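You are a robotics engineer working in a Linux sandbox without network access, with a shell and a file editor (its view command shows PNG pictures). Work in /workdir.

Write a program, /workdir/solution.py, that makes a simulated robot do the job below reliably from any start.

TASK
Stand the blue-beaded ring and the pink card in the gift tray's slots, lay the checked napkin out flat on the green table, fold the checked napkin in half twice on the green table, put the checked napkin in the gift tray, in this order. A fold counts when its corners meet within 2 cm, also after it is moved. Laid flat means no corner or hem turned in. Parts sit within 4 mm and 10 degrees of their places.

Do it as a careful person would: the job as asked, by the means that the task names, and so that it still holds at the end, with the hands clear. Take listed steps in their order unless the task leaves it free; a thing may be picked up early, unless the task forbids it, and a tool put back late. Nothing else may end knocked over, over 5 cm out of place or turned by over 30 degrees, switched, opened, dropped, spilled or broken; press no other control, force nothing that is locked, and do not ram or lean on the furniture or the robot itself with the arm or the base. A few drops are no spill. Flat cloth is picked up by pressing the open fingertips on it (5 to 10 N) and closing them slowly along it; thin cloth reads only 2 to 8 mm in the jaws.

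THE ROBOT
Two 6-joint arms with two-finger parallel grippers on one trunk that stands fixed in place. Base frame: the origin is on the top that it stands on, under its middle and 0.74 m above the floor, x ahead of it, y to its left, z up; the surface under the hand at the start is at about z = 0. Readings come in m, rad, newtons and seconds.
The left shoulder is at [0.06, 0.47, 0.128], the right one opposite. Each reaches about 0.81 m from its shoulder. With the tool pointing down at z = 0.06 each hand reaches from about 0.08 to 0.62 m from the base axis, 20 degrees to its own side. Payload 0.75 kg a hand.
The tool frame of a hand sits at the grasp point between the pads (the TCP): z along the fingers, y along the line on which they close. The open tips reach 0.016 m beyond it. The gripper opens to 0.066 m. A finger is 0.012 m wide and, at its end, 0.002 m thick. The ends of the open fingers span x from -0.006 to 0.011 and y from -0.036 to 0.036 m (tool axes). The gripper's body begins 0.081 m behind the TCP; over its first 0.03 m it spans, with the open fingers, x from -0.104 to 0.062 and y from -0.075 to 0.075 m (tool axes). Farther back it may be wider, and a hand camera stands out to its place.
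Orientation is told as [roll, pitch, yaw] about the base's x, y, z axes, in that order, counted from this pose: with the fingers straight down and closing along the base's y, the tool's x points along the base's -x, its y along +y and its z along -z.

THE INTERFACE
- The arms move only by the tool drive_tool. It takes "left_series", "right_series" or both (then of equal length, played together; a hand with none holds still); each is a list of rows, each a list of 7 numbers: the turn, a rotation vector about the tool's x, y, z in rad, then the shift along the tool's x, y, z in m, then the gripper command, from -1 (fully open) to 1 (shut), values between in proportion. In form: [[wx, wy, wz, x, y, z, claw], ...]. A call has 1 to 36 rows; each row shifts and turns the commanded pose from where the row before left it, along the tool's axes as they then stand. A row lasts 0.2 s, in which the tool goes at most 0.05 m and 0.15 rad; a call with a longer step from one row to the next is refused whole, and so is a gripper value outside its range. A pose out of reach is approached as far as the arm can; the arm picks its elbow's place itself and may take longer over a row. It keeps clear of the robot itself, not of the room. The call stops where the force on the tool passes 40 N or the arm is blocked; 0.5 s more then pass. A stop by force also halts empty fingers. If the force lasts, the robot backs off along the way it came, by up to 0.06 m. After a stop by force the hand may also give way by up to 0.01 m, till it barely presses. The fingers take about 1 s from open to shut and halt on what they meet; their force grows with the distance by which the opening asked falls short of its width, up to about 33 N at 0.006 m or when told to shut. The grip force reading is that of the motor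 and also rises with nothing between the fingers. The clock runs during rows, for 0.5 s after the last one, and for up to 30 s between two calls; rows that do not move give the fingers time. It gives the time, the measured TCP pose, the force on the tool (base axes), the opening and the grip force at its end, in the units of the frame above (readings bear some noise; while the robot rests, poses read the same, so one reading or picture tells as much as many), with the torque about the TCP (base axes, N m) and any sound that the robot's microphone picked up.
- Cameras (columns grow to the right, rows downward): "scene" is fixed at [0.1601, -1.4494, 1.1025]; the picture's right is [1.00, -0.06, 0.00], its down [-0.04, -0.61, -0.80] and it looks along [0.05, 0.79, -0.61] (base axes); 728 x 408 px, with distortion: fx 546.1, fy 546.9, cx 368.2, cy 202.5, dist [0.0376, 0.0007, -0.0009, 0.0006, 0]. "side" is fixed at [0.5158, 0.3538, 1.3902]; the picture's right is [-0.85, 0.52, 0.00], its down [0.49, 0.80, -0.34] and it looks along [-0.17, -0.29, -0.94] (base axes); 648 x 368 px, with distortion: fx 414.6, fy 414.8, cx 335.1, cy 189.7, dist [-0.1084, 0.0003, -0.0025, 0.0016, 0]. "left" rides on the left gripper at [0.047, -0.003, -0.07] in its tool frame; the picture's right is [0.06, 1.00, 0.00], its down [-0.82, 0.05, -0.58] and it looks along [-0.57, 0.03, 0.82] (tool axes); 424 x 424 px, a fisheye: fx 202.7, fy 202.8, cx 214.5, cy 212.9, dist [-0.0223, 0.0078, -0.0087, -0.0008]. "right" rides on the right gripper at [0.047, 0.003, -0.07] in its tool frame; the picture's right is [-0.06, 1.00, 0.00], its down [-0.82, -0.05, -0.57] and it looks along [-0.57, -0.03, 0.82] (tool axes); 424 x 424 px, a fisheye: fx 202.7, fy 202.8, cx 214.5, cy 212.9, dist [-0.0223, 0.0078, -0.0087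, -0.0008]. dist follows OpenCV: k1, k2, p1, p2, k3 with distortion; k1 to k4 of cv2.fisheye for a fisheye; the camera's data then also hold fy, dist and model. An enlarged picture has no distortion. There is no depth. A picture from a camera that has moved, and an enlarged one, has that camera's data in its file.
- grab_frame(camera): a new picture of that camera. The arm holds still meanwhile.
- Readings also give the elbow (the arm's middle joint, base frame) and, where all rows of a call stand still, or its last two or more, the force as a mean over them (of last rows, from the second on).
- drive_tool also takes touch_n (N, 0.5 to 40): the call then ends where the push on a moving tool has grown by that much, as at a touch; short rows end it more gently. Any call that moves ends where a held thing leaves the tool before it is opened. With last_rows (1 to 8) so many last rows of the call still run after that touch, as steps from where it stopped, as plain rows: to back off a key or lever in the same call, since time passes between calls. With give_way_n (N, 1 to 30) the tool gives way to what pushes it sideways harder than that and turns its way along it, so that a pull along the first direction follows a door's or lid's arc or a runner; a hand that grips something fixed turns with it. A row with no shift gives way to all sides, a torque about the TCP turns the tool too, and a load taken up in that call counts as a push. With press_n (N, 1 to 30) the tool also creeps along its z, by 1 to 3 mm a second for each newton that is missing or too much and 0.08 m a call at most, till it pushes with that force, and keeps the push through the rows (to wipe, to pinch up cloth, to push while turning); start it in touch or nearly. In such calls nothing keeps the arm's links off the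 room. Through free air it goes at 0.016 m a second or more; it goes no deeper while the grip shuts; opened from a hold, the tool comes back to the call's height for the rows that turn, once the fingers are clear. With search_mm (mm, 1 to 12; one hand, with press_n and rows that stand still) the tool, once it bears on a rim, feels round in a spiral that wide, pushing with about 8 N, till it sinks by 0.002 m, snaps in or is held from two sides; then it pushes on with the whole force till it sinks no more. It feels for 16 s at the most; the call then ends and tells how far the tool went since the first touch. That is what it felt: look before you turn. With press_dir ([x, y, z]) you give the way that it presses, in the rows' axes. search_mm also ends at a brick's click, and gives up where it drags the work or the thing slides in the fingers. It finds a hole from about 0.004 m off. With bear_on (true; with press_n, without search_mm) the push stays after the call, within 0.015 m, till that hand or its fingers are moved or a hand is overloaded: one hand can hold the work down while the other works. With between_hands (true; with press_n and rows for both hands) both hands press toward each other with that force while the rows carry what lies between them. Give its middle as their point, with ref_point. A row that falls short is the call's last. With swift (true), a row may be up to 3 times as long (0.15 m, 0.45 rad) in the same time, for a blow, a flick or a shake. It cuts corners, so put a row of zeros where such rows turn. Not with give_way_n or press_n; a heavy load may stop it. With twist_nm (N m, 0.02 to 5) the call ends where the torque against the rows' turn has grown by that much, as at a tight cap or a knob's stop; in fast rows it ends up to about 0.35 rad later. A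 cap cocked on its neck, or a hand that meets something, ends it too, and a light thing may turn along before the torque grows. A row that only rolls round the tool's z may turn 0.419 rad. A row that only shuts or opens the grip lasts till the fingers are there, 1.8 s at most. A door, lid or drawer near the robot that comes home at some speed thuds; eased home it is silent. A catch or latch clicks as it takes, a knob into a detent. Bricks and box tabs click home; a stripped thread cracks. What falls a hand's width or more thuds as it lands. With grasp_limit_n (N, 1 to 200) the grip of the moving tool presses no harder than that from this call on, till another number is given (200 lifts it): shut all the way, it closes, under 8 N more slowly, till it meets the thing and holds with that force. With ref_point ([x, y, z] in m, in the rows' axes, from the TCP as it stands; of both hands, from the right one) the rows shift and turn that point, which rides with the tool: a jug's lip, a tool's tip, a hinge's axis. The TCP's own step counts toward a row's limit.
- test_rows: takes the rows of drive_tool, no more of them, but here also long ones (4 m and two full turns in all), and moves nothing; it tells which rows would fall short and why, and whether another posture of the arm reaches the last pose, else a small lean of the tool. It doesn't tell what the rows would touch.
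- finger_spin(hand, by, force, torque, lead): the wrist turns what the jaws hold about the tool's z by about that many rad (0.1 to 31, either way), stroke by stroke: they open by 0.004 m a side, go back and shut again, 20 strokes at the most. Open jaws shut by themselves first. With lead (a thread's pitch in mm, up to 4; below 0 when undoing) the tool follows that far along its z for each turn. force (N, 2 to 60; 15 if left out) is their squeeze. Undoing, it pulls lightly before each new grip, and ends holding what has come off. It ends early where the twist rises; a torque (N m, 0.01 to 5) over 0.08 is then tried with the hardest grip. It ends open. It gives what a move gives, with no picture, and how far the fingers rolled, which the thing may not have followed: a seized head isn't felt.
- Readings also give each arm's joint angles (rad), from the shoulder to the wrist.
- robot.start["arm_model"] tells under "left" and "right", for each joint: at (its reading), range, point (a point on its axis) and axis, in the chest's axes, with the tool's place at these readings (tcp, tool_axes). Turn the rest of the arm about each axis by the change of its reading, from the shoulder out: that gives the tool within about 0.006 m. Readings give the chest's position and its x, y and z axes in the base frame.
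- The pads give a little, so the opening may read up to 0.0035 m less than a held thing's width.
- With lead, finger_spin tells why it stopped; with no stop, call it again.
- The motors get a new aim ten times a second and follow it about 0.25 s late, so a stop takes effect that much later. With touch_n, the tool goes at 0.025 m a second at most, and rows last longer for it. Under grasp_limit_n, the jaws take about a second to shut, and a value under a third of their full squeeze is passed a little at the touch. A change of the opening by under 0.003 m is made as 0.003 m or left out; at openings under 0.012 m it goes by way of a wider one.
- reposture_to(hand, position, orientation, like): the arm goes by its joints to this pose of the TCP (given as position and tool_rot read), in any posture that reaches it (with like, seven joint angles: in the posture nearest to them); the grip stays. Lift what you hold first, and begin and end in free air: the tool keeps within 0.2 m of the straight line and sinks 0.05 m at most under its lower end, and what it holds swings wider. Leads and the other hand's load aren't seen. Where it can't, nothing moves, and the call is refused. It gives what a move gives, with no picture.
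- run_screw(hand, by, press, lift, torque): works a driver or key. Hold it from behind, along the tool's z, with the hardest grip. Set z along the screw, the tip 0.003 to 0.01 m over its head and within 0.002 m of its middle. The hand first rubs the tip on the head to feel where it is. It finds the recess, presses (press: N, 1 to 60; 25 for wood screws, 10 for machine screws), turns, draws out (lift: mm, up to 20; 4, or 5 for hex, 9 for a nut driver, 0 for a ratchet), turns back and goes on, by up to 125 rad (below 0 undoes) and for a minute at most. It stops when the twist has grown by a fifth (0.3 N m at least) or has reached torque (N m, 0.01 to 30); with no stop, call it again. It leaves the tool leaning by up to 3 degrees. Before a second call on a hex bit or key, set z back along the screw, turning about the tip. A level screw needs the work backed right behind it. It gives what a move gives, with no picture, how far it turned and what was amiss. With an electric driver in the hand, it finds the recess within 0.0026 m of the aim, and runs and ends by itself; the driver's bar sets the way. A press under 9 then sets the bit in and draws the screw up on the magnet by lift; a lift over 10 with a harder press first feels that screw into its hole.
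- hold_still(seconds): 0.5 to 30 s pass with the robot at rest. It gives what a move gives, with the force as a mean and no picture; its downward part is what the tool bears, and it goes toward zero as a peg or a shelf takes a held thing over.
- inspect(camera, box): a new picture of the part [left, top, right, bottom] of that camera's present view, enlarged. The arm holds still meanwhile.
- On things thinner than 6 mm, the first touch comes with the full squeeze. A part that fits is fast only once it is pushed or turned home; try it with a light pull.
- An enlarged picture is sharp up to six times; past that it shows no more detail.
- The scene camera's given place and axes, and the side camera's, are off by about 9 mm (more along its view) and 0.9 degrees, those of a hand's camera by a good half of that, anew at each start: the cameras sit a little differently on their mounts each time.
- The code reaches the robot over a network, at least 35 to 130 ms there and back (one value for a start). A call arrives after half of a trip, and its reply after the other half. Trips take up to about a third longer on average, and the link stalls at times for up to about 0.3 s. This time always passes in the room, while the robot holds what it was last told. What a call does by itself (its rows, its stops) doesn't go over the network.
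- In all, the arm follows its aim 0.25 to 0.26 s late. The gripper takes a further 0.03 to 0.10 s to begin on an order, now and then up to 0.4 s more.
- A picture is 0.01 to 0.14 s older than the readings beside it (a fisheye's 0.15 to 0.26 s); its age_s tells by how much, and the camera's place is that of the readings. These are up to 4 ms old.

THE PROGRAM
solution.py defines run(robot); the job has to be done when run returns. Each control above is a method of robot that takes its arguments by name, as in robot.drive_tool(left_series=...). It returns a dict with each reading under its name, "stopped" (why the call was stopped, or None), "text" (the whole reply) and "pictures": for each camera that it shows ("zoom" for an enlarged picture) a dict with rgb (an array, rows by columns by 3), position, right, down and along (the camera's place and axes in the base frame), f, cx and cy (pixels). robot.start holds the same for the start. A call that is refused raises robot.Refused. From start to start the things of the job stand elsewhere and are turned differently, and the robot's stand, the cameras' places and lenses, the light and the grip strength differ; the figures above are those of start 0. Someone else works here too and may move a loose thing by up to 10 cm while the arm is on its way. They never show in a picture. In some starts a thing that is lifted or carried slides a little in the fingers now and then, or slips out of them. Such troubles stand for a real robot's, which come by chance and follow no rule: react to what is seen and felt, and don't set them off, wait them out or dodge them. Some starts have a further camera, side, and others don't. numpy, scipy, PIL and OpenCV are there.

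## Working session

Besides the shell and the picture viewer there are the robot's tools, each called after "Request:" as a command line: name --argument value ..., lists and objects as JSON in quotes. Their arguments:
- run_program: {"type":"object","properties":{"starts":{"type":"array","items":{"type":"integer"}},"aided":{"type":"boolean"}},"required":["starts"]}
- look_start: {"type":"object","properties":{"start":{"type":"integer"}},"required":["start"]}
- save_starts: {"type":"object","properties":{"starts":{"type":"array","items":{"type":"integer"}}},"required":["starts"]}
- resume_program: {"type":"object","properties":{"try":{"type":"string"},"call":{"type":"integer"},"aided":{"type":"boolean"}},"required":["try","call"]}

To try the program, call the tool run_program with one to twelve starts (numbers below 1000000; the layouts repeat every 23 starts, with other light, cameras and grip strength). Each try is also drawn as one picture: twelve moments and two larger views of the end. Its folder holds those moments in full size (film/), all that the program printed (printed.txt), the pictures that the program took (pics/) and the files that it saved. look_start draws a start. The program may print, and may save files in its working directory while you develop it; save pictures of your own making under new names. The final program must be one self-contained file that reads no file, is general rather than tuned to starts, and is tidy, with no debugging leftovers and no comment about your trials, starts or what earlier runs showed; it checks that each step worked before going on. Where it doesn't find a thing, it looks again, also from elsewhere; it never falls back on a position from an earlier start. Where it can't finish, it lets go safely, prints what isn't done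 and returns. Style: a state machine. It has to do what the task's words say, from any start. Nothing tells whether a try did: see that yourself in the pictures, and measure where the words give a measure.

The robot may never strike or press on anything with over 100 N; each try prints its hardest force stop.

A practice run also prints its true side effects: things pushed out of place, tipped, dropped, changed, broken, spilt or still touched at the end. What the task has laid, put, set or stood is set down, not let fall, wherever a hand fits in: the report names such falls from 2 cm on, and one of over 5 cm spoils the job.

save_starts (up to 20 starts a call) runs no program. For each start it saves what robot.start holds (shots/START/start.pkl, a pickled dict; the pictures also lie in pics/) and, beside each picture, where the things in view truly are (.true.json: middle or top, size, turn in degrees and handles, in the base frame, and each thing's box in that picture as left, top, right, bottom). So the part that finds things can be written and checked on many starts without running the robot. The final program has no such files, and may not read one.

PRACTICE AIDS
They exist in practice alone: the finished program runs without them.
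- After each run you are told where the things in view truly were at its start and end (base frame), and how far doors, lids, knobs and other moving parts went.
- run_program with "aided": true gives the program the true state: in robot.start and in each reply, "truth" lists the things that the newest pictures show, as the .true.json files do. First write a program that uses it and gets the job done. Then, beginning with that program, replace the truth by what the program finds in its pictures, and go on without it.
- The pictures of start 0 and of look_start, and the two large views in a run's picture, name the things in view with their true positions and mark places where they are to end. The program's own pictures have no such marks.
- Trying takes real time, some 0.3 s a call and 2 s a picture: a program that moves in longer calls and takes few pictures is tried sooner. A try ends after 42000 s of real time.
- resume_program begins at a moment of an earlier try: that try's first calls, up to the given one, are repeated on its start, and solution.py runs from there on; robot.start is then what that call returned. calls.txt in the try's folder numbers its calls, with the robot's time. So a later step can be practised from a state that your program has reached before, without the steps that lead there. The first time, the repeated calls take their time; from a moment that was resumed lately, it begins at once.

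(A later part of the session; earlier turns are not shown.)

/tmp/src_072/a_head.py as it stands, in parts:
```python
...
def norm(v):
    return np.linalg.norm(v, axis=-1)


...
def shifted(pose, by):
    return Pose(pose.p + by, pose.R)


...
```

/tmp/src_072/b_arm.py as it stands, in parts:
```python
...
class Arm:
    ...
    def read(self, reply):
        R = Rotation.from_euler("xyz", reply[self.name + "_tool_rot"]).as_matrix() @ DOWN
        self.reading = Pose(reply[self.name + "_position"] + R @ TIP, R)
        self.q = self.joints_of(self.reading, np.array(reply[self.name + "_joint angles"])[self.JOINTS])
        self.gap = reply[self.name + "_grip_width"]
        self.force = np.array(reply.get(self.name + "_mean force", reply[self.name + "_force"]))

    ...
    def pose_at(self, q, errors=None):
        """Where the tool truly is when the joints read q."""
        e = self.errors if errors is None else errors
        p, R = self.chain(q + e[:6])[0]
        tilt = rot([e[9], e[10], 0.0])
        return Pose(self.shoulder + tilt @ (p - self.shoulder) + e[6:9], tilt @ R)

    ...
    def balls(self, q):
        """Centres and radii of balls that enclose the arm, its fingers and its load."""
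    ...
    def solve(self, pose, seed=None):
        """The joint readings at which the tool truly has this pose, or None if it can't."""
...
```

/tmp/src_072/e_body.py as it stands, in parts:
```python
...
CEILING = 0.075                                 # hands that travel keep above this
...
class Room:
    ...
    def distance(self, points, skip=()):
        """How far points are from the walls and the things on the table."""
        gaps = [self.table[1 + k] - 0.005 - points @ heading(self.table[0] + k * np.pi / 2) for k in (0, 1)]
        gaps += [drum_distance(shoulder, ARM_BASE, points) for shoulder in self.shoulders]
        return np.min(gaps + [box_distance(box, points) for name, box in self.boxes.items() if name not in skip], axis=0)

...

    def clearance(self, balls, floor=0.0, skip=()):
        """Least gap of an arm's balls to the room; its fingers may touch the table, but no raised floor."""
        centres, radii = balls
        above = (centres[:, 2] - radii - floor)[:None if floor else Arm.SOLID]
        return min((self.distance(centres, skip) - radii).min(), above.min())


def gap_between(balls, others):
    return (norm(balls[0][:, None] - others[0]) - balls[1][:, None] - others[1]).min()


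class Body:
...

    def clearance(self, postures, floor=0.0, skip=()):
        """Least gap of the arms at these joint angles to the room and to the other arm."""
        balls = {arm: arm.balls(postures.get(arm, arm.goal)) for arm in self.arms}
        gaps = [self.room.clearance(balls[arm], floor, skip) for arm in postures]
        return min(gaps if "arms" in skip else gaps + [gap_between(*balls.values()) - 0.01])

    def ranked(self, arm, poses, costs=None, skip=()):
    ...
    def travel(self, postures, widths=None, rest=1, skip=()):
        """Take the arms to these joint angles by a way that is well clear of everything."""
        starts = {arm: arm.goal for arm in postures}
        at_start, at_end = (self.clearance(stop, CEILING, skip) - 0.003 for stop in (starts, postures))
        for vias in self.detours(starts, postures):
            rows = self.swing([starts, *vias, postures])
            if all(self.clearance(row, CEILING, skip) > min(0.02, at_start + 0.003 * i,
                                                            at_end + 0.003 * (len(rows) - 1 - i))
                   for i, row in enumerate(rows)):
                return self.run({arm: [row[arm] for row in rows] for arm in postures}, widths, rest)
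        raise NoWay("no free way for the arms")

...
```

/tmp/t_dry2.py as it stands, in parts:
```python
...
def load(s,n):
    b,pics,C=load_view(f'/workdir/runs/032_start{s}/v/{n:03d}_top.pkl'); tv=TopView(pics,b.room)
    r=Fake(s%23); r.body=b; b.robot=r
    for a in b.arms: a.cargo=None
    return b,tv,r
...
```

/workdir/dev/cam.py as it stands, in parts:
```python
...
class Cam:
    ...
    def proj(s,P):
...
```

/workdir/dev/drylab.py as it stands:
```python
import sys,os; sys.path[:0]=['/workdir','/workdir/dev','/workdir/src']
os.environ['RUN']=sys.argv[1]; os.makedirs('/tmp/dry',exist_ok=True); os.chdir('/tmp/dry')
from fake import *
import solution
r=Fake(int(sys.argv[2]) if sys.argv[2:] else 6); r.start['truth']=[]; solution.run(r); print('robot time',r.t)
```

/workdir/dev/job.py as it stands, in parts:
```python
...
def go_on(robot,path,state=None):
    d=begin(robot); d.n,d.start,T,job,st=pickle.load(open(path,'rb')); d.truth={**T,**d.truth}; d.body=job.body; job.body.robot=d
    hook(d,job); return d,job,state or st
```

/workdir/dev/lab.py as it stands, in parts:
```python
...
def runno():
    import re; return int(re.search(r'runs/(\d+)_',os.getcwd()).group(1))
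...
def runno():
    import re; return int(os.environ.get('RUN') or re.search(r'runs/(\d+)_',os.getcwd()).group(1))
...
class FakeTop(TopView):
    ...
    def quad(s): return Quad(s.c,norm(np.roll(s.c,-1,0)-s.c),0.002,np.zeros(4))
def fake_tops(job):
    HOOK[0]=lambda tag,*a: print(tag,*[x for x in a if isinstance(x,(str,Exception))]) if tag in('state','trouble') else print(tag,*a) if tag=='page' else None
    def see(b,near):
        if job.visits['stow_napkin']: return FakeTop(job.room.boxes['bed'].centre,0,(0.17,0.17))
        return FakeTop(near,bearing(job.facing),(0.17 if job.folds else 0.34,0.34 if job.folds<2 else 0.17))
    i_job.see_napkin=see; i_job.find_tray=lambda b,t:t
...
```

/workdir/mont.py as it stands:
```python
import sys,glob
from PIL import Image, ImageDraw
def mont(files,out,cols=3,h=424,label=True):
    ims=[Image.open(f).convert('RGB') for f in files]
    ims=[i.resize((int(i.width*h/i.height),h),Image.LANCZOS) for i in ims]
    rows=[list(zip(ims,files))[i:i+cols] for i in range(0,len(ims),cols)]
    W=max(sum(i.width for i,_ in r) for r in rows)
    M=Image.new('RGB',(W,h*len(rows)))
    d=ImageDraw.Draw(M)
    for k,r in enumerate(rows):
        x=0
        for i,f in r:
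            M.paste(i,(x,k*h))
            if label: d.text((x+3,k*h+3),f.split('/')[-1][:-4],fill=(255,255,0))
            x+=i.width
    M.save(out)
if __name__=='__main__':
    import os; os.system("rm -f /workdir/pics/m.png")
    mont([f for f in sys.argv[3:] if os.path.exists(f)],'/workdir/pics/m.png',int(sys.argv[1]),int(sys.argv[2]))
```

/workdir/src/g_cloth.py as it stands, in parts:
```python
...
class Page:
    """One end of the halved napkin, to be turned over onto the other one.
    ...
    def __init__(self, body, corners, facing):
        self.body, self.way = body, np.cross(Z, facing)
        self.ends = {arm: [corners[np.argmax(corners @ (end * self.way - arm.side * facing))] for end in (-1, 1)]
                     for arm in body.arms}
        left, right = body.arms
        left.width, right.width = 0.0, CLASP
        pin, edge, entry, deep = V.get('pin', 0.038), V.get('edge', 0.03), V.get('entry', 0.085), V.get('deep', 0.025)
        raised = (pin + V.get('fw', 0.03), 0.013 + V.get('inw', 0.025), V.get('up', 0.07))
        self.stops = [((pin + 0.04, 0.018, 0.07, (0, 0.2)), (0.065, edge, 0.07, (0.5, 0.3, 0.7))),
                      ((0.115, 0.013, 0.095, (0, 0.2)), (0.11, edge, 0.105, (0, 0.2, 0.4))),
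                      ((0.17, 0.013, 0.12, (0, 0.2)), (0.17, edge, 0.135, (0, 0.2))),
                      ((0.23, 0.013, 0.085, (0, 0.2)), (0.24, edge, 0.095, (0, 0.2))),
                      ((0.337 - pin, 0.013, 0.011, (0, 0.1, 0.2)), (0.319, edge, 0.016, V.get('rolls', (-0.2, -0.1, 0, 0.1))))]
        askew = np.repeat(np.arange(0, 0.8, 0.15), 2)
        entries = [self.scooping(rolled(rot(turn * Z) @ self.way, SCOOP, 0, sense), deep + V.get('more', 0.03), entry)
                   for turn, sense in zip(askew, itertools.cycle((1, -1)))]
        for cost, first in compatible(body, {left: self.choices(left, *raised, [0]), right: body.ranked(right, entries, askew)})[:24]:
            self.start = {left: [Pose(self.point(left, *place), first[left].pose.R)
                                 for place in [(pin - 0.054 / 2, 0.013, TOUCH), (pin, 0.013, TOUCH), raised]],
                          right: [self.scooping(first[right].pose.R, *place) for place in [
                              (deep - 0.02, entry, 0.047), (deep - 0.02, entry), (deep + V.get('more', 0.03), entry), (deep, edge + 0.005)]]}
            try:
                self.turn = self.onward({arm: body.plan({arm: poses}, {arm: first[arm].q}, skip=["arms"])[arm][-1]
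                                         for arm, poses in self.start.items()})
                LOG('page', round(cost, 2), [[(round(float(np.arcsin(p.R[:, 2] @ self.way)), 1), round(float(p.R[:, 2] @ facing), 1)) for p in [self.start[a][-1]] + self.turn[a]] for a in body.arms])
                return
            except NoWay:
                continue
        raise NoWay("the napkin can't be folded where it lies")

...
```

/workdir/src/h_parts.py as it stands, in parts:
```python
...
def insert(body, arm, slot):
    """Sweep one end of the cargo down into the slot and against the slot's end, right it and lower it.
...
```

```bash
cd /workdir; cat runs/078_start61/out.txt | cut -c1-260; ls runs/078_start61/v
```

```text
285 t460 == place_napkin
 292 slid [485 -37   8] 0.0480 [265 -61   5] 0.0478 | [ 550 -118    5] [ 218 -158    1] [ 215 -153    1] [ 550 -115    3]
293 t475 == inspect_napkin
 296 NAP area 0.0611 dev 2 sides [176 345 174 351] folds 1 | open 0.51 top 10 pairs 4 6 [ 216 -157    1] [ 213 -152    1] [ 550 -118    5] [ 550 -115    3] cuts [5 3 5 4]
296 t480 == second_fold
  page 1.54 [[(0.0, 0.4), (0.0, 0.4), (-0.0, 0.6), (-0.0, 0.6), (-0.0, 0.6), (-0.0, 0.6)], [(0.9, 0.0), (0.5, -0.1), (0.0, -0.6), (0.0, -0.6), (0.0, -0.6), (-0.1, -0.7)]]
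 302 pinch [[-0.3, 0.4, 0.1]] [0.0025] [0.0025]
 303 cloth pinched [227  11  20] 0.0025 | [ 544 -113    6] [ 203 -147    2] [ 202 -145    1] [ 545 -110    3]
   !! 305 ['stopped in row 18 (left hand): the force on the tool passed its limit at 40 N (the readings are from after the stop); the commanded pose is now the measured one']
second_fold: it found no way there; nothing moved
   at _answer:53<call:67<call:15<synchronise:72<play:109<run:137<travel:190<fold_second:498<second_fold:219<second:11
311 t512 == inspect_napkin
 317 NAP area 0.0543 dev 5 sides [213 380 175 253] folds None | open 0.46 top 34 pairs 4 14 [ 207 -134    9] [ 203 -145    1] [ 544 -113    5] [ 546 -110    3] cuts [ 6 35  7  3]
at 317
292_slid_scene.png
296_top.pkl
296_top.png
303_pinched_scene.png
317_top.pkl
317_top.png
```

```bash
cd /workdir && tail -22 runs/078_start61/calls.txt | cut -c1-200; python mont.py 3 420 runs/078_start61/v/296_top.png runs/078_start61/v/303_pinched_scene.png runs/078_start61/v/317_top.png; ls runs/078_start61/film
```

```text
296 480.2 s grab_frame
297 487.1 s drive_tool
298 488.7 s drive_tool
299 489.9 s drive_tool
300 490.8 s drive_tool
301 492.8 s drive_tool
302 494.4 s drive_tool
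303 494.4 s inspect
304 496.2 s drive_tool
305 500.3 s drive_tool
306 501.2 s drive_tool
307 502.6 s drive_tool
308 507.4 s drive_tool
309 508.6 s drive_tool
310 510.4 s drive_tool
311 511.8 s drive_tool
312 514.7 s drive_tool
313 514.7 s grab_frame
314 514.8 s grab_frame
315 517.6 s drive_tool
316 517.7 s grab_frame
317 517.8 s grab_frame
00_0s.png
01_26s.png
02_63s.png
03_84s.png
04_108s.png
05_144s.png
06_185s.png
07_230s.png
08_293s.png
09_347s.png
10_430s.png
11_518s.png
```

View /workdir/pics/m.png

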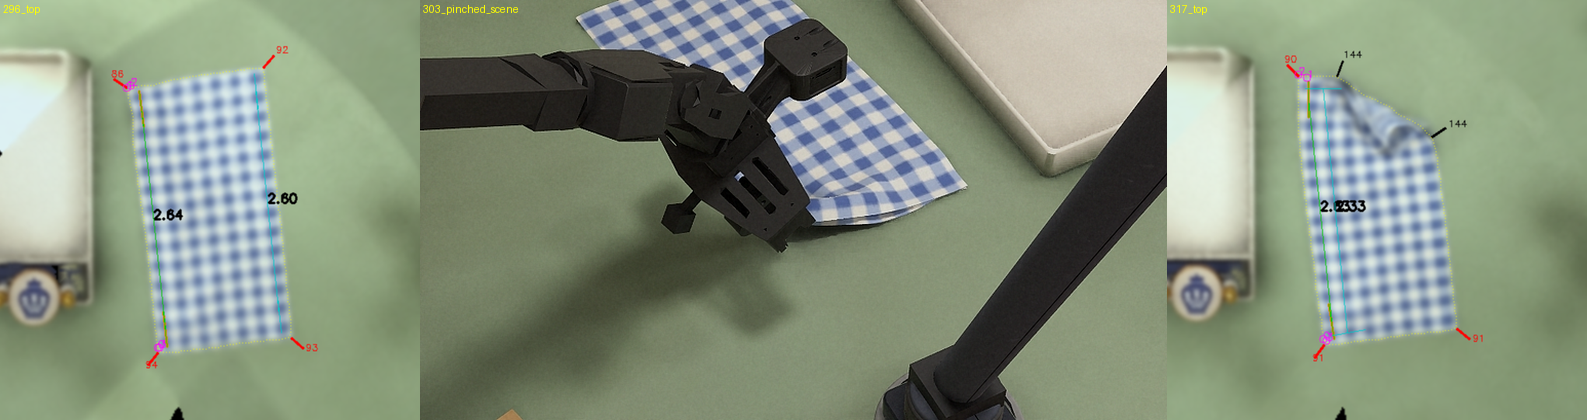

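View /workdir/runs/078_start61/film.png

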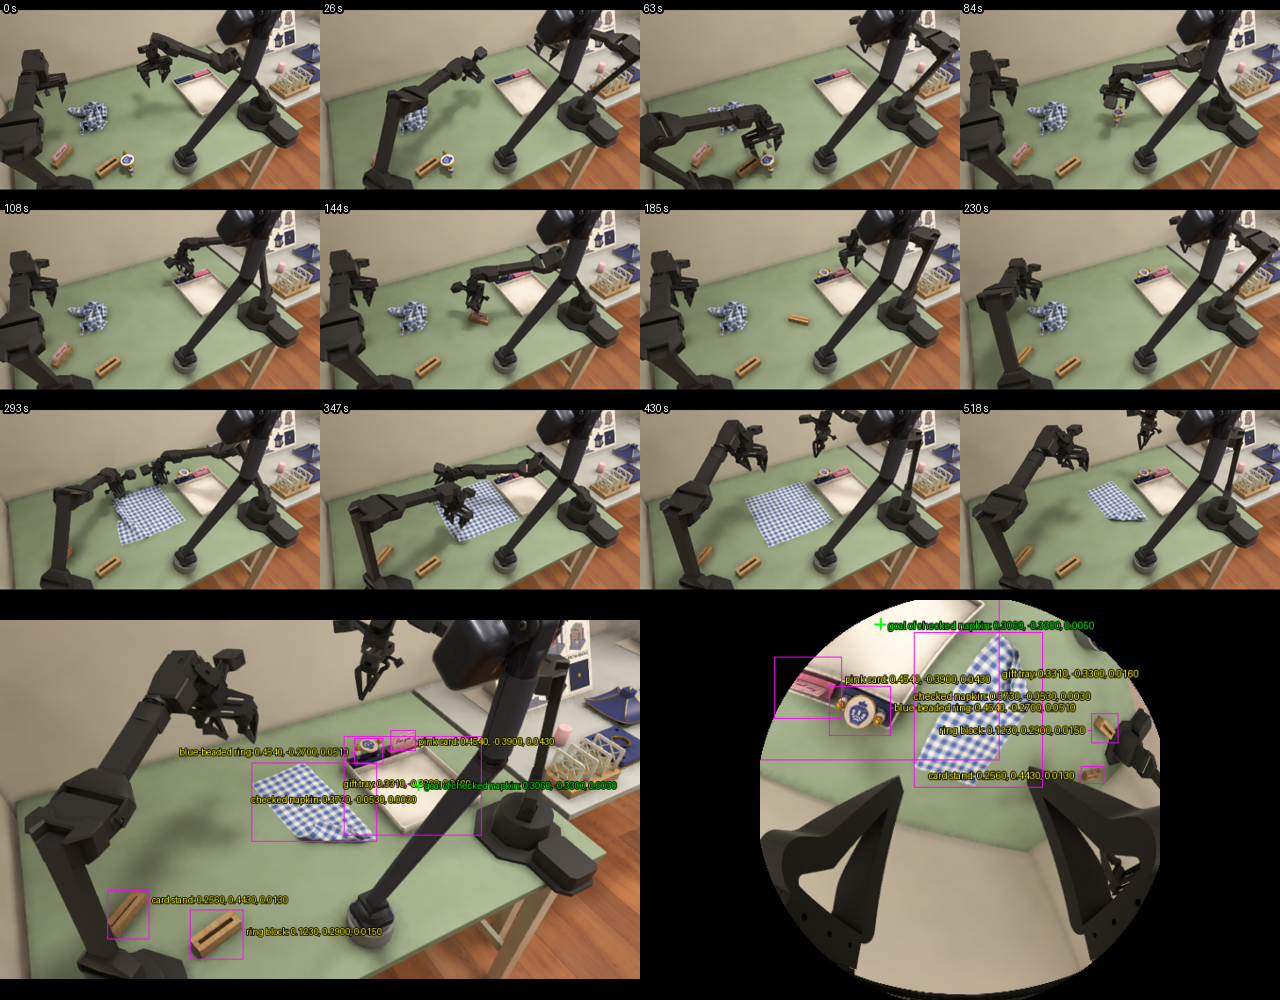

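```bash
cd /workdir && ls runs/078_start61/pics | tail -12; cat > /tmp/t4.py <<'E'
import sys,time,json; sys.path[:0]=['/workdir','/workdir/dev','/workdir/src']
from job import *
from cam import Cam
n,start,T,job,st=pickle.load(open('/workdir/runs/078_start61/c296.pkl','rb')); b=job.body; L,R=b.arms
page=Page(b,job.top.quad().corners,job.facing)
f=sorted(glob.glob('/workdir/runs/078_start61/pics/*zoom*.png'))[-1]; j=json.load(open(f[:-4]+'.json')); print(f,j)
im=cv2.imread(f); j['rgb']=im; c=Cam(j)
q=L.solve(shifted(page.start[L][1],0.015*Z)); L.width=0
P=L.pose_at(q); print(P.R.round(2))
off=np.array([0,0]) 
for p,r in zip(*L.balls(q)):
    u=c.proj(p); cv2.circle(im,tuple(int(v) for v in u),int(c.f[0]*r/norm(p-c.p)),(0,255,255),1)
cv2.imwrite('/workdir/pics/o.png',im)
L.goal=L.solve(page.start[L][2]); R.goal=R.parked; R.width=OPEN
rows=[]; b.run=lambda plans,*a,**k: rows.extend(plans[R])
b.travel({R:R.solve(page.start[R][0])})
for i,q in enumerate(rows):
    A,B=L.balls(L.goal),R.balls(q); D=norm(A[0][:,None]-B[0])-A[1][:,None]-B[1]; print(i+1,R.pose_at(q).p.round(3),D.min().round(3),np.unravel_index(D.argmin(),D.shape))
print(R.pose_at(rows[-1]).R.round(2))
E
python /tmp/t4.py
```

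```text
337_right.json
337_right.png
344_zoom.json
344_zoom.png
356_left.json
356_left.png
357_right.json
357_right.png
359_left.json
359_left.png
360_right.json
360_right.png
/workdir/runs/078_start61/pics/344_zoom.png {'position': [-0.4213, 0.3489, 0.8862], 'right': [-0.4687, -0.8833, 0.0], 'down': [-0.6149, 0.3263, -0.7179], 'along': [0.6342, -0.3365, -0.6961], 'f': 1449.1, 'cx': 372.5, 'cy': 60.0, 'age_s': 0.116}
[[-0.13  0.99  0.06]
 [ 0.89  0.15 -0.43]
 [-0.43  0.   -0.9 ]]
1 [ 0.346 -0.429  0.228] 0.296 (np.int64(11), np.int64(16))
2 [ 0.352 -0.416  0.216] 0.278 (np.int64(11), np.int64(13))
3 [ 0.358 -0.403  0.204] 0.255 (np.int64(11), np.int64(13))
4 [ 0.362 -0.387  0.194] 0.231 (np.int64(11), np.int64(13))
5 [ 0.366 -0.371  0.183] 0.207 (np.int64(11), np.int64(13))
6 [ 0.368 -0.353  0.173] 0.183 (np.int64(11), np.int64(13))
7 [ 0.369 -0.333  0.164] 0.159 (np.int64(11), np.int64(13))
8 [ 0.369 -0.312  0.155] 0.136 (np.int64(11), np.int64(13))
9 [ 0.367 -0.29   0.147] 0.114 (np.int64(11), np.int64(13))
10 [ 0.363 -0.266  0.138] 0.092 (np.int64(11), np.int64(12))
11 [ 0.356 -0.242  0.13 ] 0.061 (np.int64(11), np.int64(12))
12 [ 0.346 -0.216  0.122] 0.031 (np.int64(11), np.int64(11))
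13 [ 0.334 -0.19   0.113] 0.001 (np.int64(11), np.int64(11))
14 [ 0.318 -0.164  0.105] -0.007 (np.int64(11), np.int64(11))
15 [ 0.299 -0.139  0.096] -0.0 (np.int64(12), np.int64(11))
16 [ 0.277 -0.114  0.087] -0.001 (np.int64(14), np.int64(11))
17 [ 0.251 -0.091  0.077] 0.013 (np.int64(14), np.int64(11))
18 [ 0.222 -0.07   0.067] 0.034 (np.int64(19), np.int64(20))
[[ 0.15 -0.58  0.8 ]
 [-0.99 -0.09  0.12]
 [-0.   -0.81 -0.58]]
```

View /workdir/pics/o.png

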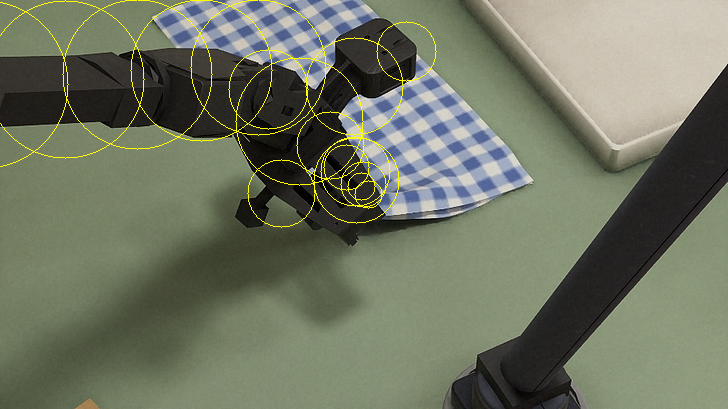

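```bash
cd /workdir && grep -n "clearance(" src/*.py | grep -v "def " && python - <<'E'
p='src/e_body.py'; s=open(p).read()
s=s.replace('''    def clearance(self, balls, floor=0.0, skip=()):
        """Least gap of an arm's balls to the room; its fingers may touch the table, but no raised floor."""
        centres, radii = balls
        above = (centres[:, 2] - radii - floor)[:None if floor else Arm.SOLID]
        return min((self.distance(centres, skip) - radii).min(), above.min())
''','''    def gaps(self, balls, skip=()):
        """Least gap of an arm's balls to the room, and to the table, which its fingers may touch."""
        centres, radii = balls
        return (self.distance(centres, skip) - radii).min(), (centres[:, 2] - radii)[:Arm.SOLID].min()

    def clearance(self, balls, skip=()):
        return min(self.gaps(balls, skip))
''')
s=s.replace('''    def clearance(self, postures, floor=0.0, skip=()):
        """Least gap of the arms at these joint angles to the room and to the other arm."""
        balls = {arm: arm.balls(postures.get(arm, arm.goal)) for arm in self.arms}
        gaps = [self.room.clearance(balls[arm], floor, skip) for arm in postures]
        return min(gaps if "arms" in skip else gaps + [gap_between(*balls.values()) - 0.01])
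''','''    def gaps(self, postures, skip=()):
        """Gap between the arms at these joint angles, and of each to the room, the table and the ceiling."""
        balls = {arm: arm.balls(postures.get(arm, arm.goal)) for arm in self.arms}
        return np.array([[1.0 if "arms" in skip else gap_between(*balls.values()) - 0.01, *self.room.gaps(balls[arm], skip),
                          (balls[arm][0][:, 2] - balls[arm][1]).min() - CEILING] for arm in postures])

    def clearance(self, postures, skip=()):
        return self.gaps(postures, skip)[:, :3].min()
''')
s=s.replace('''        at_start, at_end = (self.clearance(stop, CEILING, skip) - 0.003 for stop in (starts, postures))
''','''        at_start, at_end = (self.gaps(stop, skip) - 0.003 for stop in (starts, postures))
''')
s=s.replace('''            if all(self.clearance(row, CEILING, skip) > min(0.02, at_start + 0.003 * i,
                                                            at_end + 0.003 * (len(rows) - 1 - i))
                   for i, row in enumerate(rows)):
''','''            if all((self.gaps(row, skip) > np.minimum(at_start + 0.003 * i, at_end + 0.003 * (len(rows) - 1 - i))
                    .clip(None, [0.012, 0.015, 0.02, 0.02])).all() for i, row in enumerate(rows)):
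''')
open(p,'w').write(s)
E
cat dev/dry.sh; cat /tmp/t_dry2.py | head -60; python /tmp/t4.py | tail -24
```

```text
src/e_body.py:78:        gaps = [self.room.clearance(balls[arm], floor, skip) for arm in postures]
src/e_body.py:86:            room = -1 if q is None else self.room.clearance(arm.balls(q), skip=skip)
src/e_body.py:125:        least = min(0.0, self.clearance(starts, skip=skip) - 0.002)
src/e_body.py:132:                if any(q is None for q in rows[-1].values()) or self.clearance(rows[-1], skip=skip) < least:
src/e_body.py:184:        at_start, at_end = (self.clearance(stop, CEILING, skip) - 0.003 for stop in (starts, postures))
src/e_body.py:187:            if all(self.clearance(row, CEILING, skip) > min(0.02, at_start + 0.003 * i,
src/g_cloth.py:34:            if body.clearance({**postures, arm: choice.q}) > 0.02:
src/h_parts.py:204:            if body.clearance({arm: up[-1]}, skip=skip) < gap:
src/h_parts.py:207:            if min(body.clearance({arm: q}, skip=skip) for q in over) > gap:
src/h_parts.py:343:        if all(arm.margin(row) > 0.04 and body.room.clearance(arm.balls(row), skip=skip) > 0.003 for row in rows):
#!/bin/bash
cd /workdir/dev; export OMP_NUM_THREADS=1 OPENBLAS_NUM_THREADS=1
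echo "$@" | tr ' ' '\n' | xargs -P2 -I{} sh -c 'python dry.py {} 2>&1 | grep -v "CHECK\|^\[" | cut -c1-330 | tr "\n" " " | sed "s/\(end [0-9]*\).*/\1/; s/=== start//"; echo' | grep . | sort -n
import sys; sys.path[:0]=['/workdir','/workdir/dev','/workdir/src']
from job import *
from fake import Fake
import g_cloth
def load(s,n):
    b,pics,C=load_view(f'/workdir/runs/032_start{s}/v/{n:03d}_top.pkl'); tv=TopView(pics,b.room)
    r=Fake(s%23); r.body=b; b.robot=r
    for a in b.arms: a.cargo=None
    return b,tv,r
for s,n in((23,201),(23,248),(37,268),(44,321),(34,225)):
  for flip in (False,True):
    b,tv,r=load(s,n); t=time.time()
    for h in tv.hems()[:10]:
        lay=plan_spread(b,h,tv.middle,flip)
        if lay: break
    spread(b,lay,h); print(s,n,'ear',has_ear(tv.quad()),'spread',flip,h.lengthwise,h.inward.round(1),lay.neat,lay.ahead,round(r.t),'cpu',round(time.time()-t,1))
  b,tv,r=load(s,n); q=tv.quad()
  if folds_of(q)==0:
        t=time.time(); fold_first(b,q.corners); print('  fold',round(r.t),round(time.time()-t,1))
/workdir/runs/078_start61/pics/344_zoom.png {'position': [-0.4213, 0.3489, 0.8862], 'right': [-0.4687, -0.8833, 0.0], 'down': [-0.6149, 0.3263, -0.7179], 'along': [0.6342, -0.3365, -0.6961], 'f': 1449.1, 'cx': 372.5, 'cy': 60.0, 'age_s': 0.116}
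[[-0.13  0.99  0.06]
 [ 0.89  0.15 -0.43]
 [-0.43  0.   -0.9 ]]Traceback (most recent call last):
  File "/tmp/t4.py", line 16, in <module>
    b.travel({R:R.solve(page.start[R][0])})
    ~~~~~~~~^^^^^^^^^^^^^^^^^^^^^^^^^^^^^^^
  File "/workdir/src/e_body.py", line 195, in travel
    raise NoWay("no free way for the arms")
a_head.NoWay: no free way for the arms
```

```bash
cd /workdir && python - <<'E'
p='src/g_cloth.py'; s=open(p).read()
s=s.replace("(deep - 0.02, entry, 0.047), (deep - 0.02, entry),","(deep - 0.02, 0.01, 0.047), (deep - 0.02, entry),")
open(p,'w').write(s)
E
python /tmp/t4.py | tail -12; time bash dev/dry.sh $(seq 0 22) | cut -c1-200; python /tmp/t_dry2.py
```

```text
9 [ 0.349 -0.315  0.136] 0.128 (np.int64(11), np.int64(9))
10 [ 0.345 -0.295  0.128] 0.102 (np.int64(11), np.int64(11))
11 [ 0.338 -0.273  0.12 ] 0.073 (np.int64(11), np.int64(11))
12 [ 0.328 -0.251  0.112] 0.048 (np.int64(11), np.int64(11))
13 [ 0.316 -0.228  0.104] 0.031 (np.int64(11), np.int64(11))
14 [ 0.301 -0.205  0.095] 0.032 (np.int64(11), np.int64(11))
15 [ 0.282 -0.183  0.086] 0.05 (np.int64(19), np.int64(11))
16 [ 0.26  -0.162  0.077] 0.061 (np.int64(19), np.int64(11))
17 [ 0.234 -0.143  0.067] 0.075 (np.int64(14), np.int64(11))
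[[ 0.15 -0.58  0.8 ]
 [-0.99 -0.09  0.12]
 [-0.   -0.81 -0.58]]
 0 ri r13 ca l0 ca r4 ch st l0 cl l13 cl in bl l9 All done. {'stand': 0, 'block': 0} t 169 cpu 16 
 1 ri l4 ri r4 ca l4 ca r4 ch st l4 cl in bl All done. {'stand': 0} t 158 cpu 6 
 2 ri l17 ri r4 ca l4 ca r4 ch st l4 cl in bl All done. {'stand': 0} t 157 cpu 10 
 3 ri l0 ri r4 ca l17 ca r4 ch st l17 cl in bl All done. {'stand': 0} t 153 cpu 16 
 4 ri l9 ri r4 ca l4 ca r4 ch st l0 cl l13 cl in bl l9 All done. {'stand': 0, 'block': 0} t 183 cpu 12 
 5 ri l4 ri r4 ca l0 ca r4 ch st l4 cl in bl All done. {'stand': 0} t 152 cpu 10 
 6 ri l13 ri r4 ca l13 ca r4 ch st l9 cl in bl All done. {'stand': 11} t 159 cpu 8 
 7 ri l0 ri r4 ca l13 ca r4 ch st l9 cl in bl All done. {'stand': 0} t 151 cpu 8 
 8 ri l17 ri r4 ca l4 ca r4 ch st l4 cl in bl All done. {'stand': 0} t 160 cpu 11 
 9 ri l17 ri r4 ca l4 ca r4 ch st l4 cl in bl All done. {'stand': 0} t 156 cpu 7 
 10 ri l17 ri r4 ca l13 ca r4 ch st l9 cl in bl All done. {'stand': 11} t 155 cpu 9 
 11 ri l0 ri r4 ca l4 ca r4 ch st l0 cl in bl All done. {'stand': 0} t 162 cpu 8 
 12 ri l0 ri r4 ca l21 ca r4 ch st l26 cl l4 cl in bl l4 All done. {'stand': 0, 'block': 0} t 177 cpu 22 
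 13 ri r9 ca l4 ca r4 ch st l4 cl in bl All done. {'stand': 0} t 140 cpu 6 
 14 ri l9 ri r4 ca l4 ca r4 ch st l4 cl in bl All done. {'stand': 0} t 157 cpu 10 
 15 ri l4 ri r4 ca l4 ca r4 ch st l4 cl in bl All done. {'stand': 0} t 151 cpu 8 
 16 ri l4 ri r4 ca ca l21 ca r4 ch st l13 cl in bl All done. {'stand': 27} t 170 cpu 27 
 17 ri l0 ri r4 ca l4 ca r4 ch st l4 cl l4 cl in bl l4 All done. {'stand': 0, 'block': 0} t 179 cpu 11 
 18 ri l34 ri r4 ca l17 ca r4 ch st l13 cl l13 cl in bl l13 All done. {'stand': 0, 'block': 0} t 187 cpu 17 
 19 ri r21 ca l4 ca r4 ch st l4 cl l4 cl in bl l4 All done. {'stand': 0, 'block': 0} t 164 cpu 11 
 20 ri l0 ri r4 ca ca l17 ca r4 ch st l17 cl l4 cl in bl l4 All done. {'stand': 27, 'block': 0} t 196 cpu 30 
 21 ri l0 ri r4 ca ca l13 ca r4 ch st l9 cl in bl All done. {'stand': 27} t 168 cpu 22 
 22 ri l0 ri r4 ca l4 ca r4 ch st l0 cl l4 cl in bl l4 All done. {'stand': 0, 'block': 0} t 188 cpu 9 
23 201 ear False spread False True [-0.1  1.   0. ] True [1. 0. 0.] 38 cpu 1.7
23 201 ear False spread True True [-0.1  1.   0. ] False [1. 0. 0.] 39 cpu 1.5
23 248 ear False spread False True [-1. -0.  0.] True [1. 0. 0.] 38 cpu 1.4
23 248 ear False spread True True [-1. -0.  0.] False [-1. -0. -0.] 34 cpu 1.2
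37 268 ear True spread False True [ 0. -1.  0.] True [-1. -0. -0.] 37 cpu 1.4
37 268 ear True spread True True [ 0. -1.  0.] False [1. 0. 0.] 36 cpu 1.7
44 321 ear True spread False True [-1.  -0.1  0. ] True [1. 0. 0.] 38 cpu 2.1
44 321 ear True spread True True [-1.  -0.1  0. ] False [-1. -0. -0.] 35 cpu 1.1
34 225 ear True spread False True [-0. -1.  0.] True [-1. -0. -0.] 38 cpu 1.5
34 225 ear True spread True True [-0. -1.  0.] False [1. 0. 0.] 37 cpu 1.9
real	2m46.784s
user	5m21.799s
sys	0m3.100s
```

```bash
cd /workdir && cat >> dev/lab.py <<'E'
def fold_test(robot,path,variants,first):
    v=variants[runno()-first]; V.update(v)
    d,job,st=go_on(robot,path); b=job.body; print('variant',v)
    if type(robot).__name__=='Fake': robot.body=b; sys.stdout=sys.__stdout__; fake_tops(job)
    i_job.STATES['second_fold']=State(job.visits['second_fold'],'inspect_napkin'); job.visits['second_fold']-=1; Job.finish=lambda s:None
    for k in('flatten','place_napkin','stow_napkin'): i_job.STATES[k]=State(0,None)
    job.run('second_fold'); print('at',d.n)
E
cat > solution.py <<'E'
import sys; sys.path.insert(0,'/workdir/dev')
from lab import *
@guarded
def run(robot): fold_test(robot,'/workdir/runs/078_start61/c296.pkl',[{}],79)
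E
python dev/drylab.py 79 2>&1 | tail -6 | cut -c1-300
```

```text
state second_fold
page 1.54 [[(0.0, 0.4), (0.0, 0.4), (-0.0, 0.6), (-0.0, 0.6), (-0.0, 0.6), (-0.0, 0.6)], [(0.9, 0.0), (0.5, -0.1), (0.0, -0.6), (0.0, -0.6), (0.0, -0.6), (-0.1, -0.7)]]
state inspect_napkin
at 313
robot time 36.00000000000001
```

Request:
resume_program --try "078_start61" --call 296 --aided true

```text
start 61: the program ran to its end; ended at 527 s after 29 calls; force stops 0; side effects: none; picture: runs/079_start61/film.png
truly, at the start (base frame, m): blue-beaded ring middle [0.087, 0.217, 0.038], turned 177.0 degrees; pink card middle [0.257, 0.444, 0.038], turned -51.0 degrees; checked napkin middle [0.426, 0.271, 0.022], its own corners [[0.341, 0.341, 0.001], [0.37, 0.213, 0.001], [0.39, 0.226, 0.025], [0.544, 0.361, 0.001]], 21% lying open; green table top [0.33, 0.005, 0.0], turned -90.0 degrees; gift tray top [0.305, -0.33, 0.005], turned -90.0 degrees; card stand middle [0.258, 0.444, 0.013], turned -51.0 degrees; ring block middle [0.123, 0.29, 0.015], turned -74.0 degrees; gift tray middle [0.33, -0.33, 0.016], turned -90.0 degrees
truly, at the end (base frame, m): blue-beaded ring middle [0.454, -0.27, 0.051], turned 90.0 degrees; pink card middle [0.454, -0.39, 0.043], turned 90.0 degrees; checked napkin middle [0.477, -0.038, 0.005], its own corners [[0.554, -0.118, 0.005], [0.559, -0.081, 0.006], [0.57, -0.109, 0.005], [0.556, -0.115, 0.003]], 25% lying open; green table top [0.33, 0.005, 0.0], turned -90.0 degrees; gift tray top [0.306, -0.33, 0.005], turned -90.0 degrees; gift tray middle [0.331, -0.33, 0.016], turned -90.0 degrees
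```

```bash
cd /workdir; cat runs/079_start61/out.txt | cut -c1-260; python mont.py 4 330 runs/079_start61/v/*.png
```

```text
variant {}
296 t480 == second_fold
  page 1.54 [[(0.0, 0.4), (0.0, 0.4), (-0.0, 0.6), (-0.0, 0.6), (-0.0, 0.6), (-0.0, 0.6)], [(0.9, 0.0), (0.5, -0.1), (0.0, -0.6), (0.0, -0.6), (0.0, -0.6), (-0.1, -0.7)]]
 302 pinch [[0.4, 0.3, 0.4]] [0.0025] [0.0025]
 303 cloth pinched [228  11  19] 0.0025 | [ 546 -114    6] [ 205 -147    1] [ 204 -146    1] [ 547 -111    3]
 307 cloth arched [263 -12  68] 0.0025 [221 -70  28] 0.0501 | [ 546 -114    6] [ 205 -139   11] [ 204 -138    1] [ 547 -111    3]
 309 cloth entered [264 -12  68] 0.0025 [271 -65  28] 0.0501 | [ 546 -114    6] [ 228 -118   14] [ 205 -136    1] [ 547 -111    3]
 311 cloth swept [264 -12  69] 0.0025 [ 250 -116   26] 0.0501 | [ 546 -114    6] [ 223 -118   17] [ 209 -149   18] [ 547 -111    3]
 313 cloth clasped [264 -12  68] 0.0025 [ 245 -117   27] 0.0020 | [ 546 -114    6] [ 229 -115   36] [ 217 -146   41] [ 547 -111    3]
 315 cloth apex [370  25 118] 0.0025 [ 383 -107  131] 0.0018 | [ 546 -113    6] [ 383 -112  145] [ 383 -133  156] [ 547 -111    3]
 317 cloth turned [500  38  12] 0.0027 [531 -87  17] 0.0018 | [ 549 -113   10] [533 -94  30] [ 537 -116   36] [ 553 -111    1]
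 319 cloth opened [513  42   8] 0.0296 [546 -87  11] 0.0300 | [ 551 -117    8] [556 -82   9] [ 566 -109   12] [ 554 -115    1]
 321 cloth stroked [533  46   8] 0.0296 [566 -85  10] 0.0300 | [ 554 -118    4] [559 -80   3] [ 571 -108    6] [ 556 -115    2]
322 t524 == inspect_napkin
 325 NAP area 0.0299 dev 3 sides [178 181 177 159] folds 2 | open 0.25 top 26 worst 37 [559 -81   6] [ 554 -118    5] [ 570 -109    5] [ 556 -115    3] cuts [ 6  6 14  1]
at 325
```

View /workdir/pics/m.png

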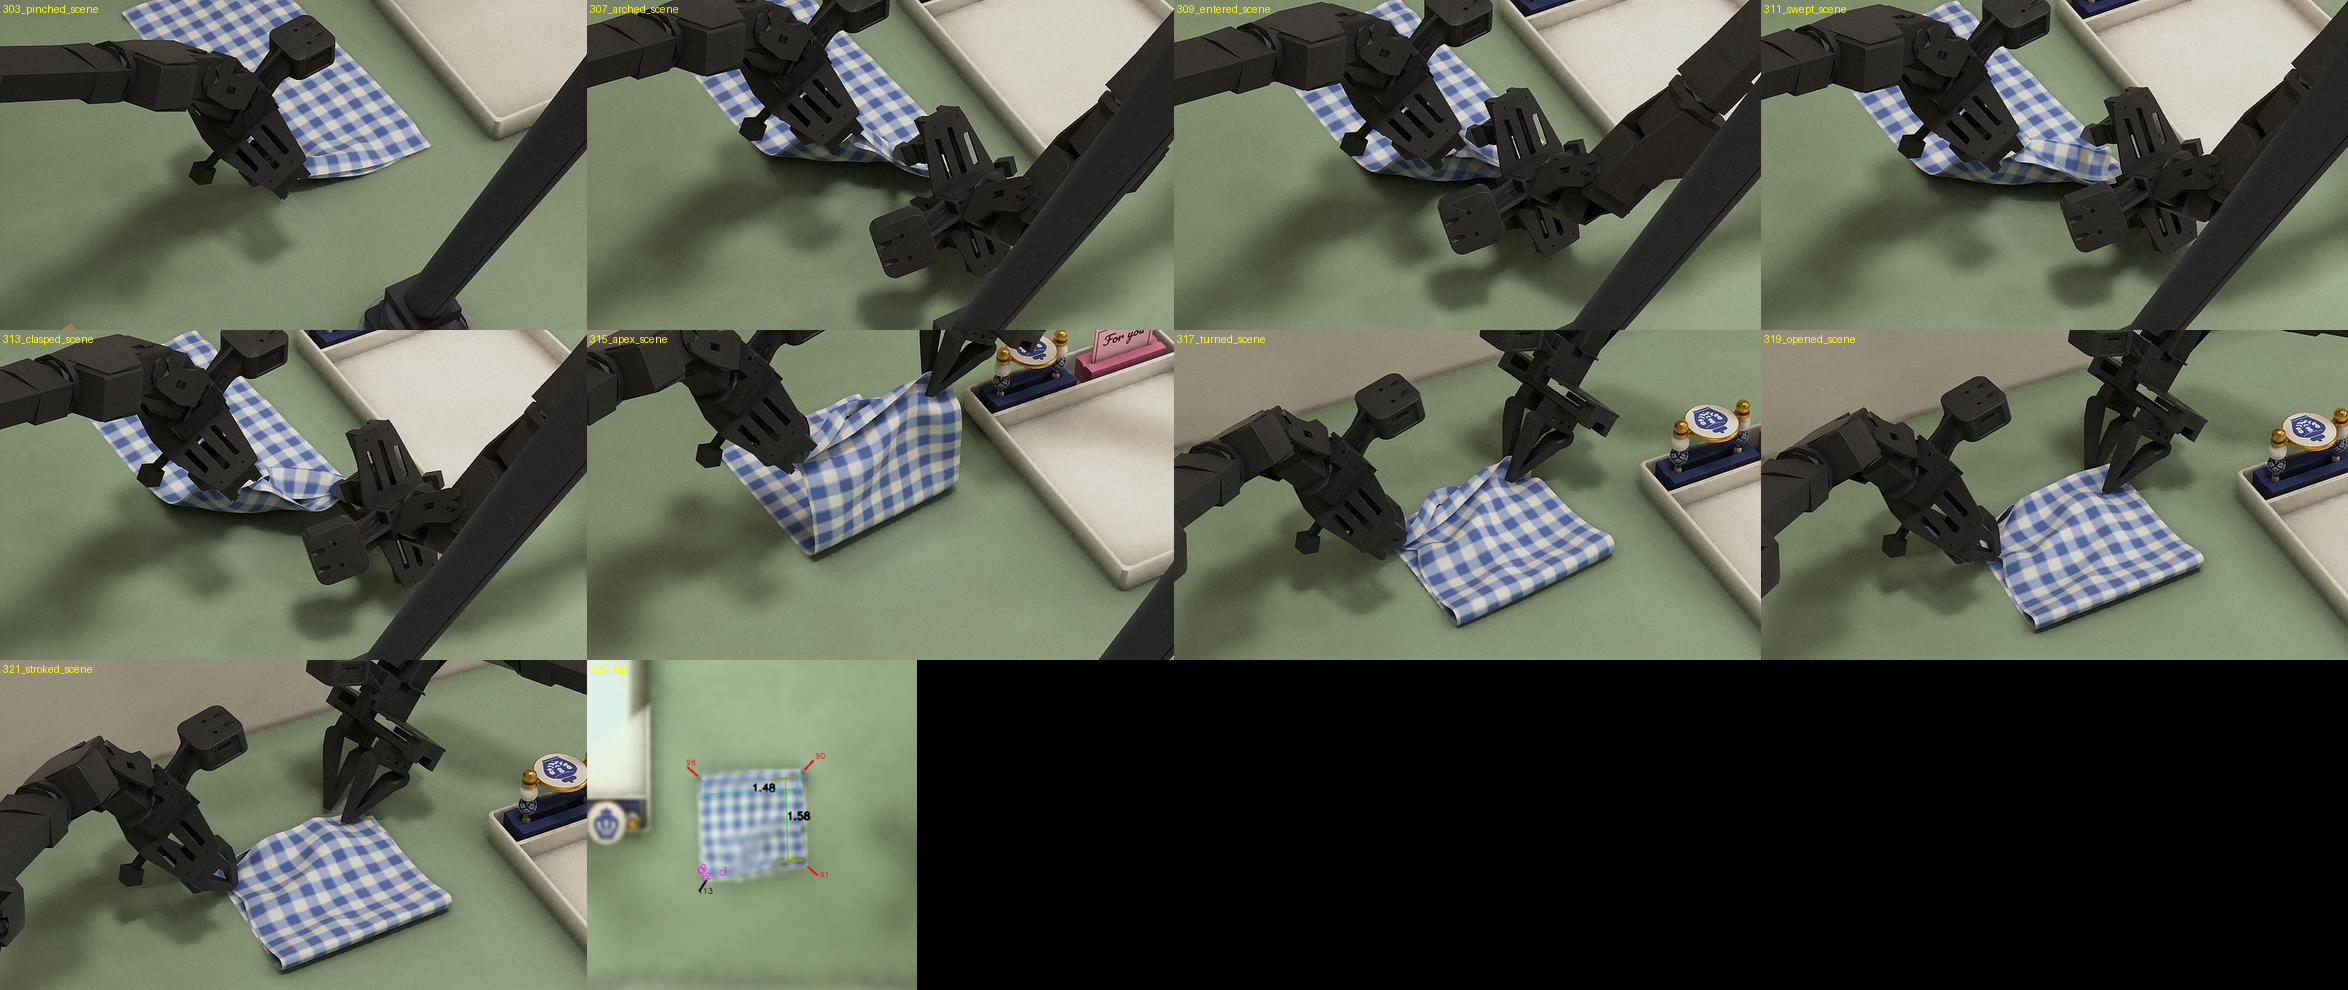

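```bash
cd /workdir && python - <<'E'
import cv2,numpy as np
ims=[cv2.imread(f'runs/079_start61/v/{n}_scene.png') for n in('303_pinched','307_arched','309_entered','311_swept')]
ims=[cv2.resize(i[100:320,230:530],None,fx=2.4,fy=2.4,interpolation=cv2.INTER_CUBIC) for i in ims]
cv2.imwrite('pics/o.png',np.vstack([np.hstack(ims[:2]),np.hstack(ims[2:])]))
E
```

```text
(no output)
```

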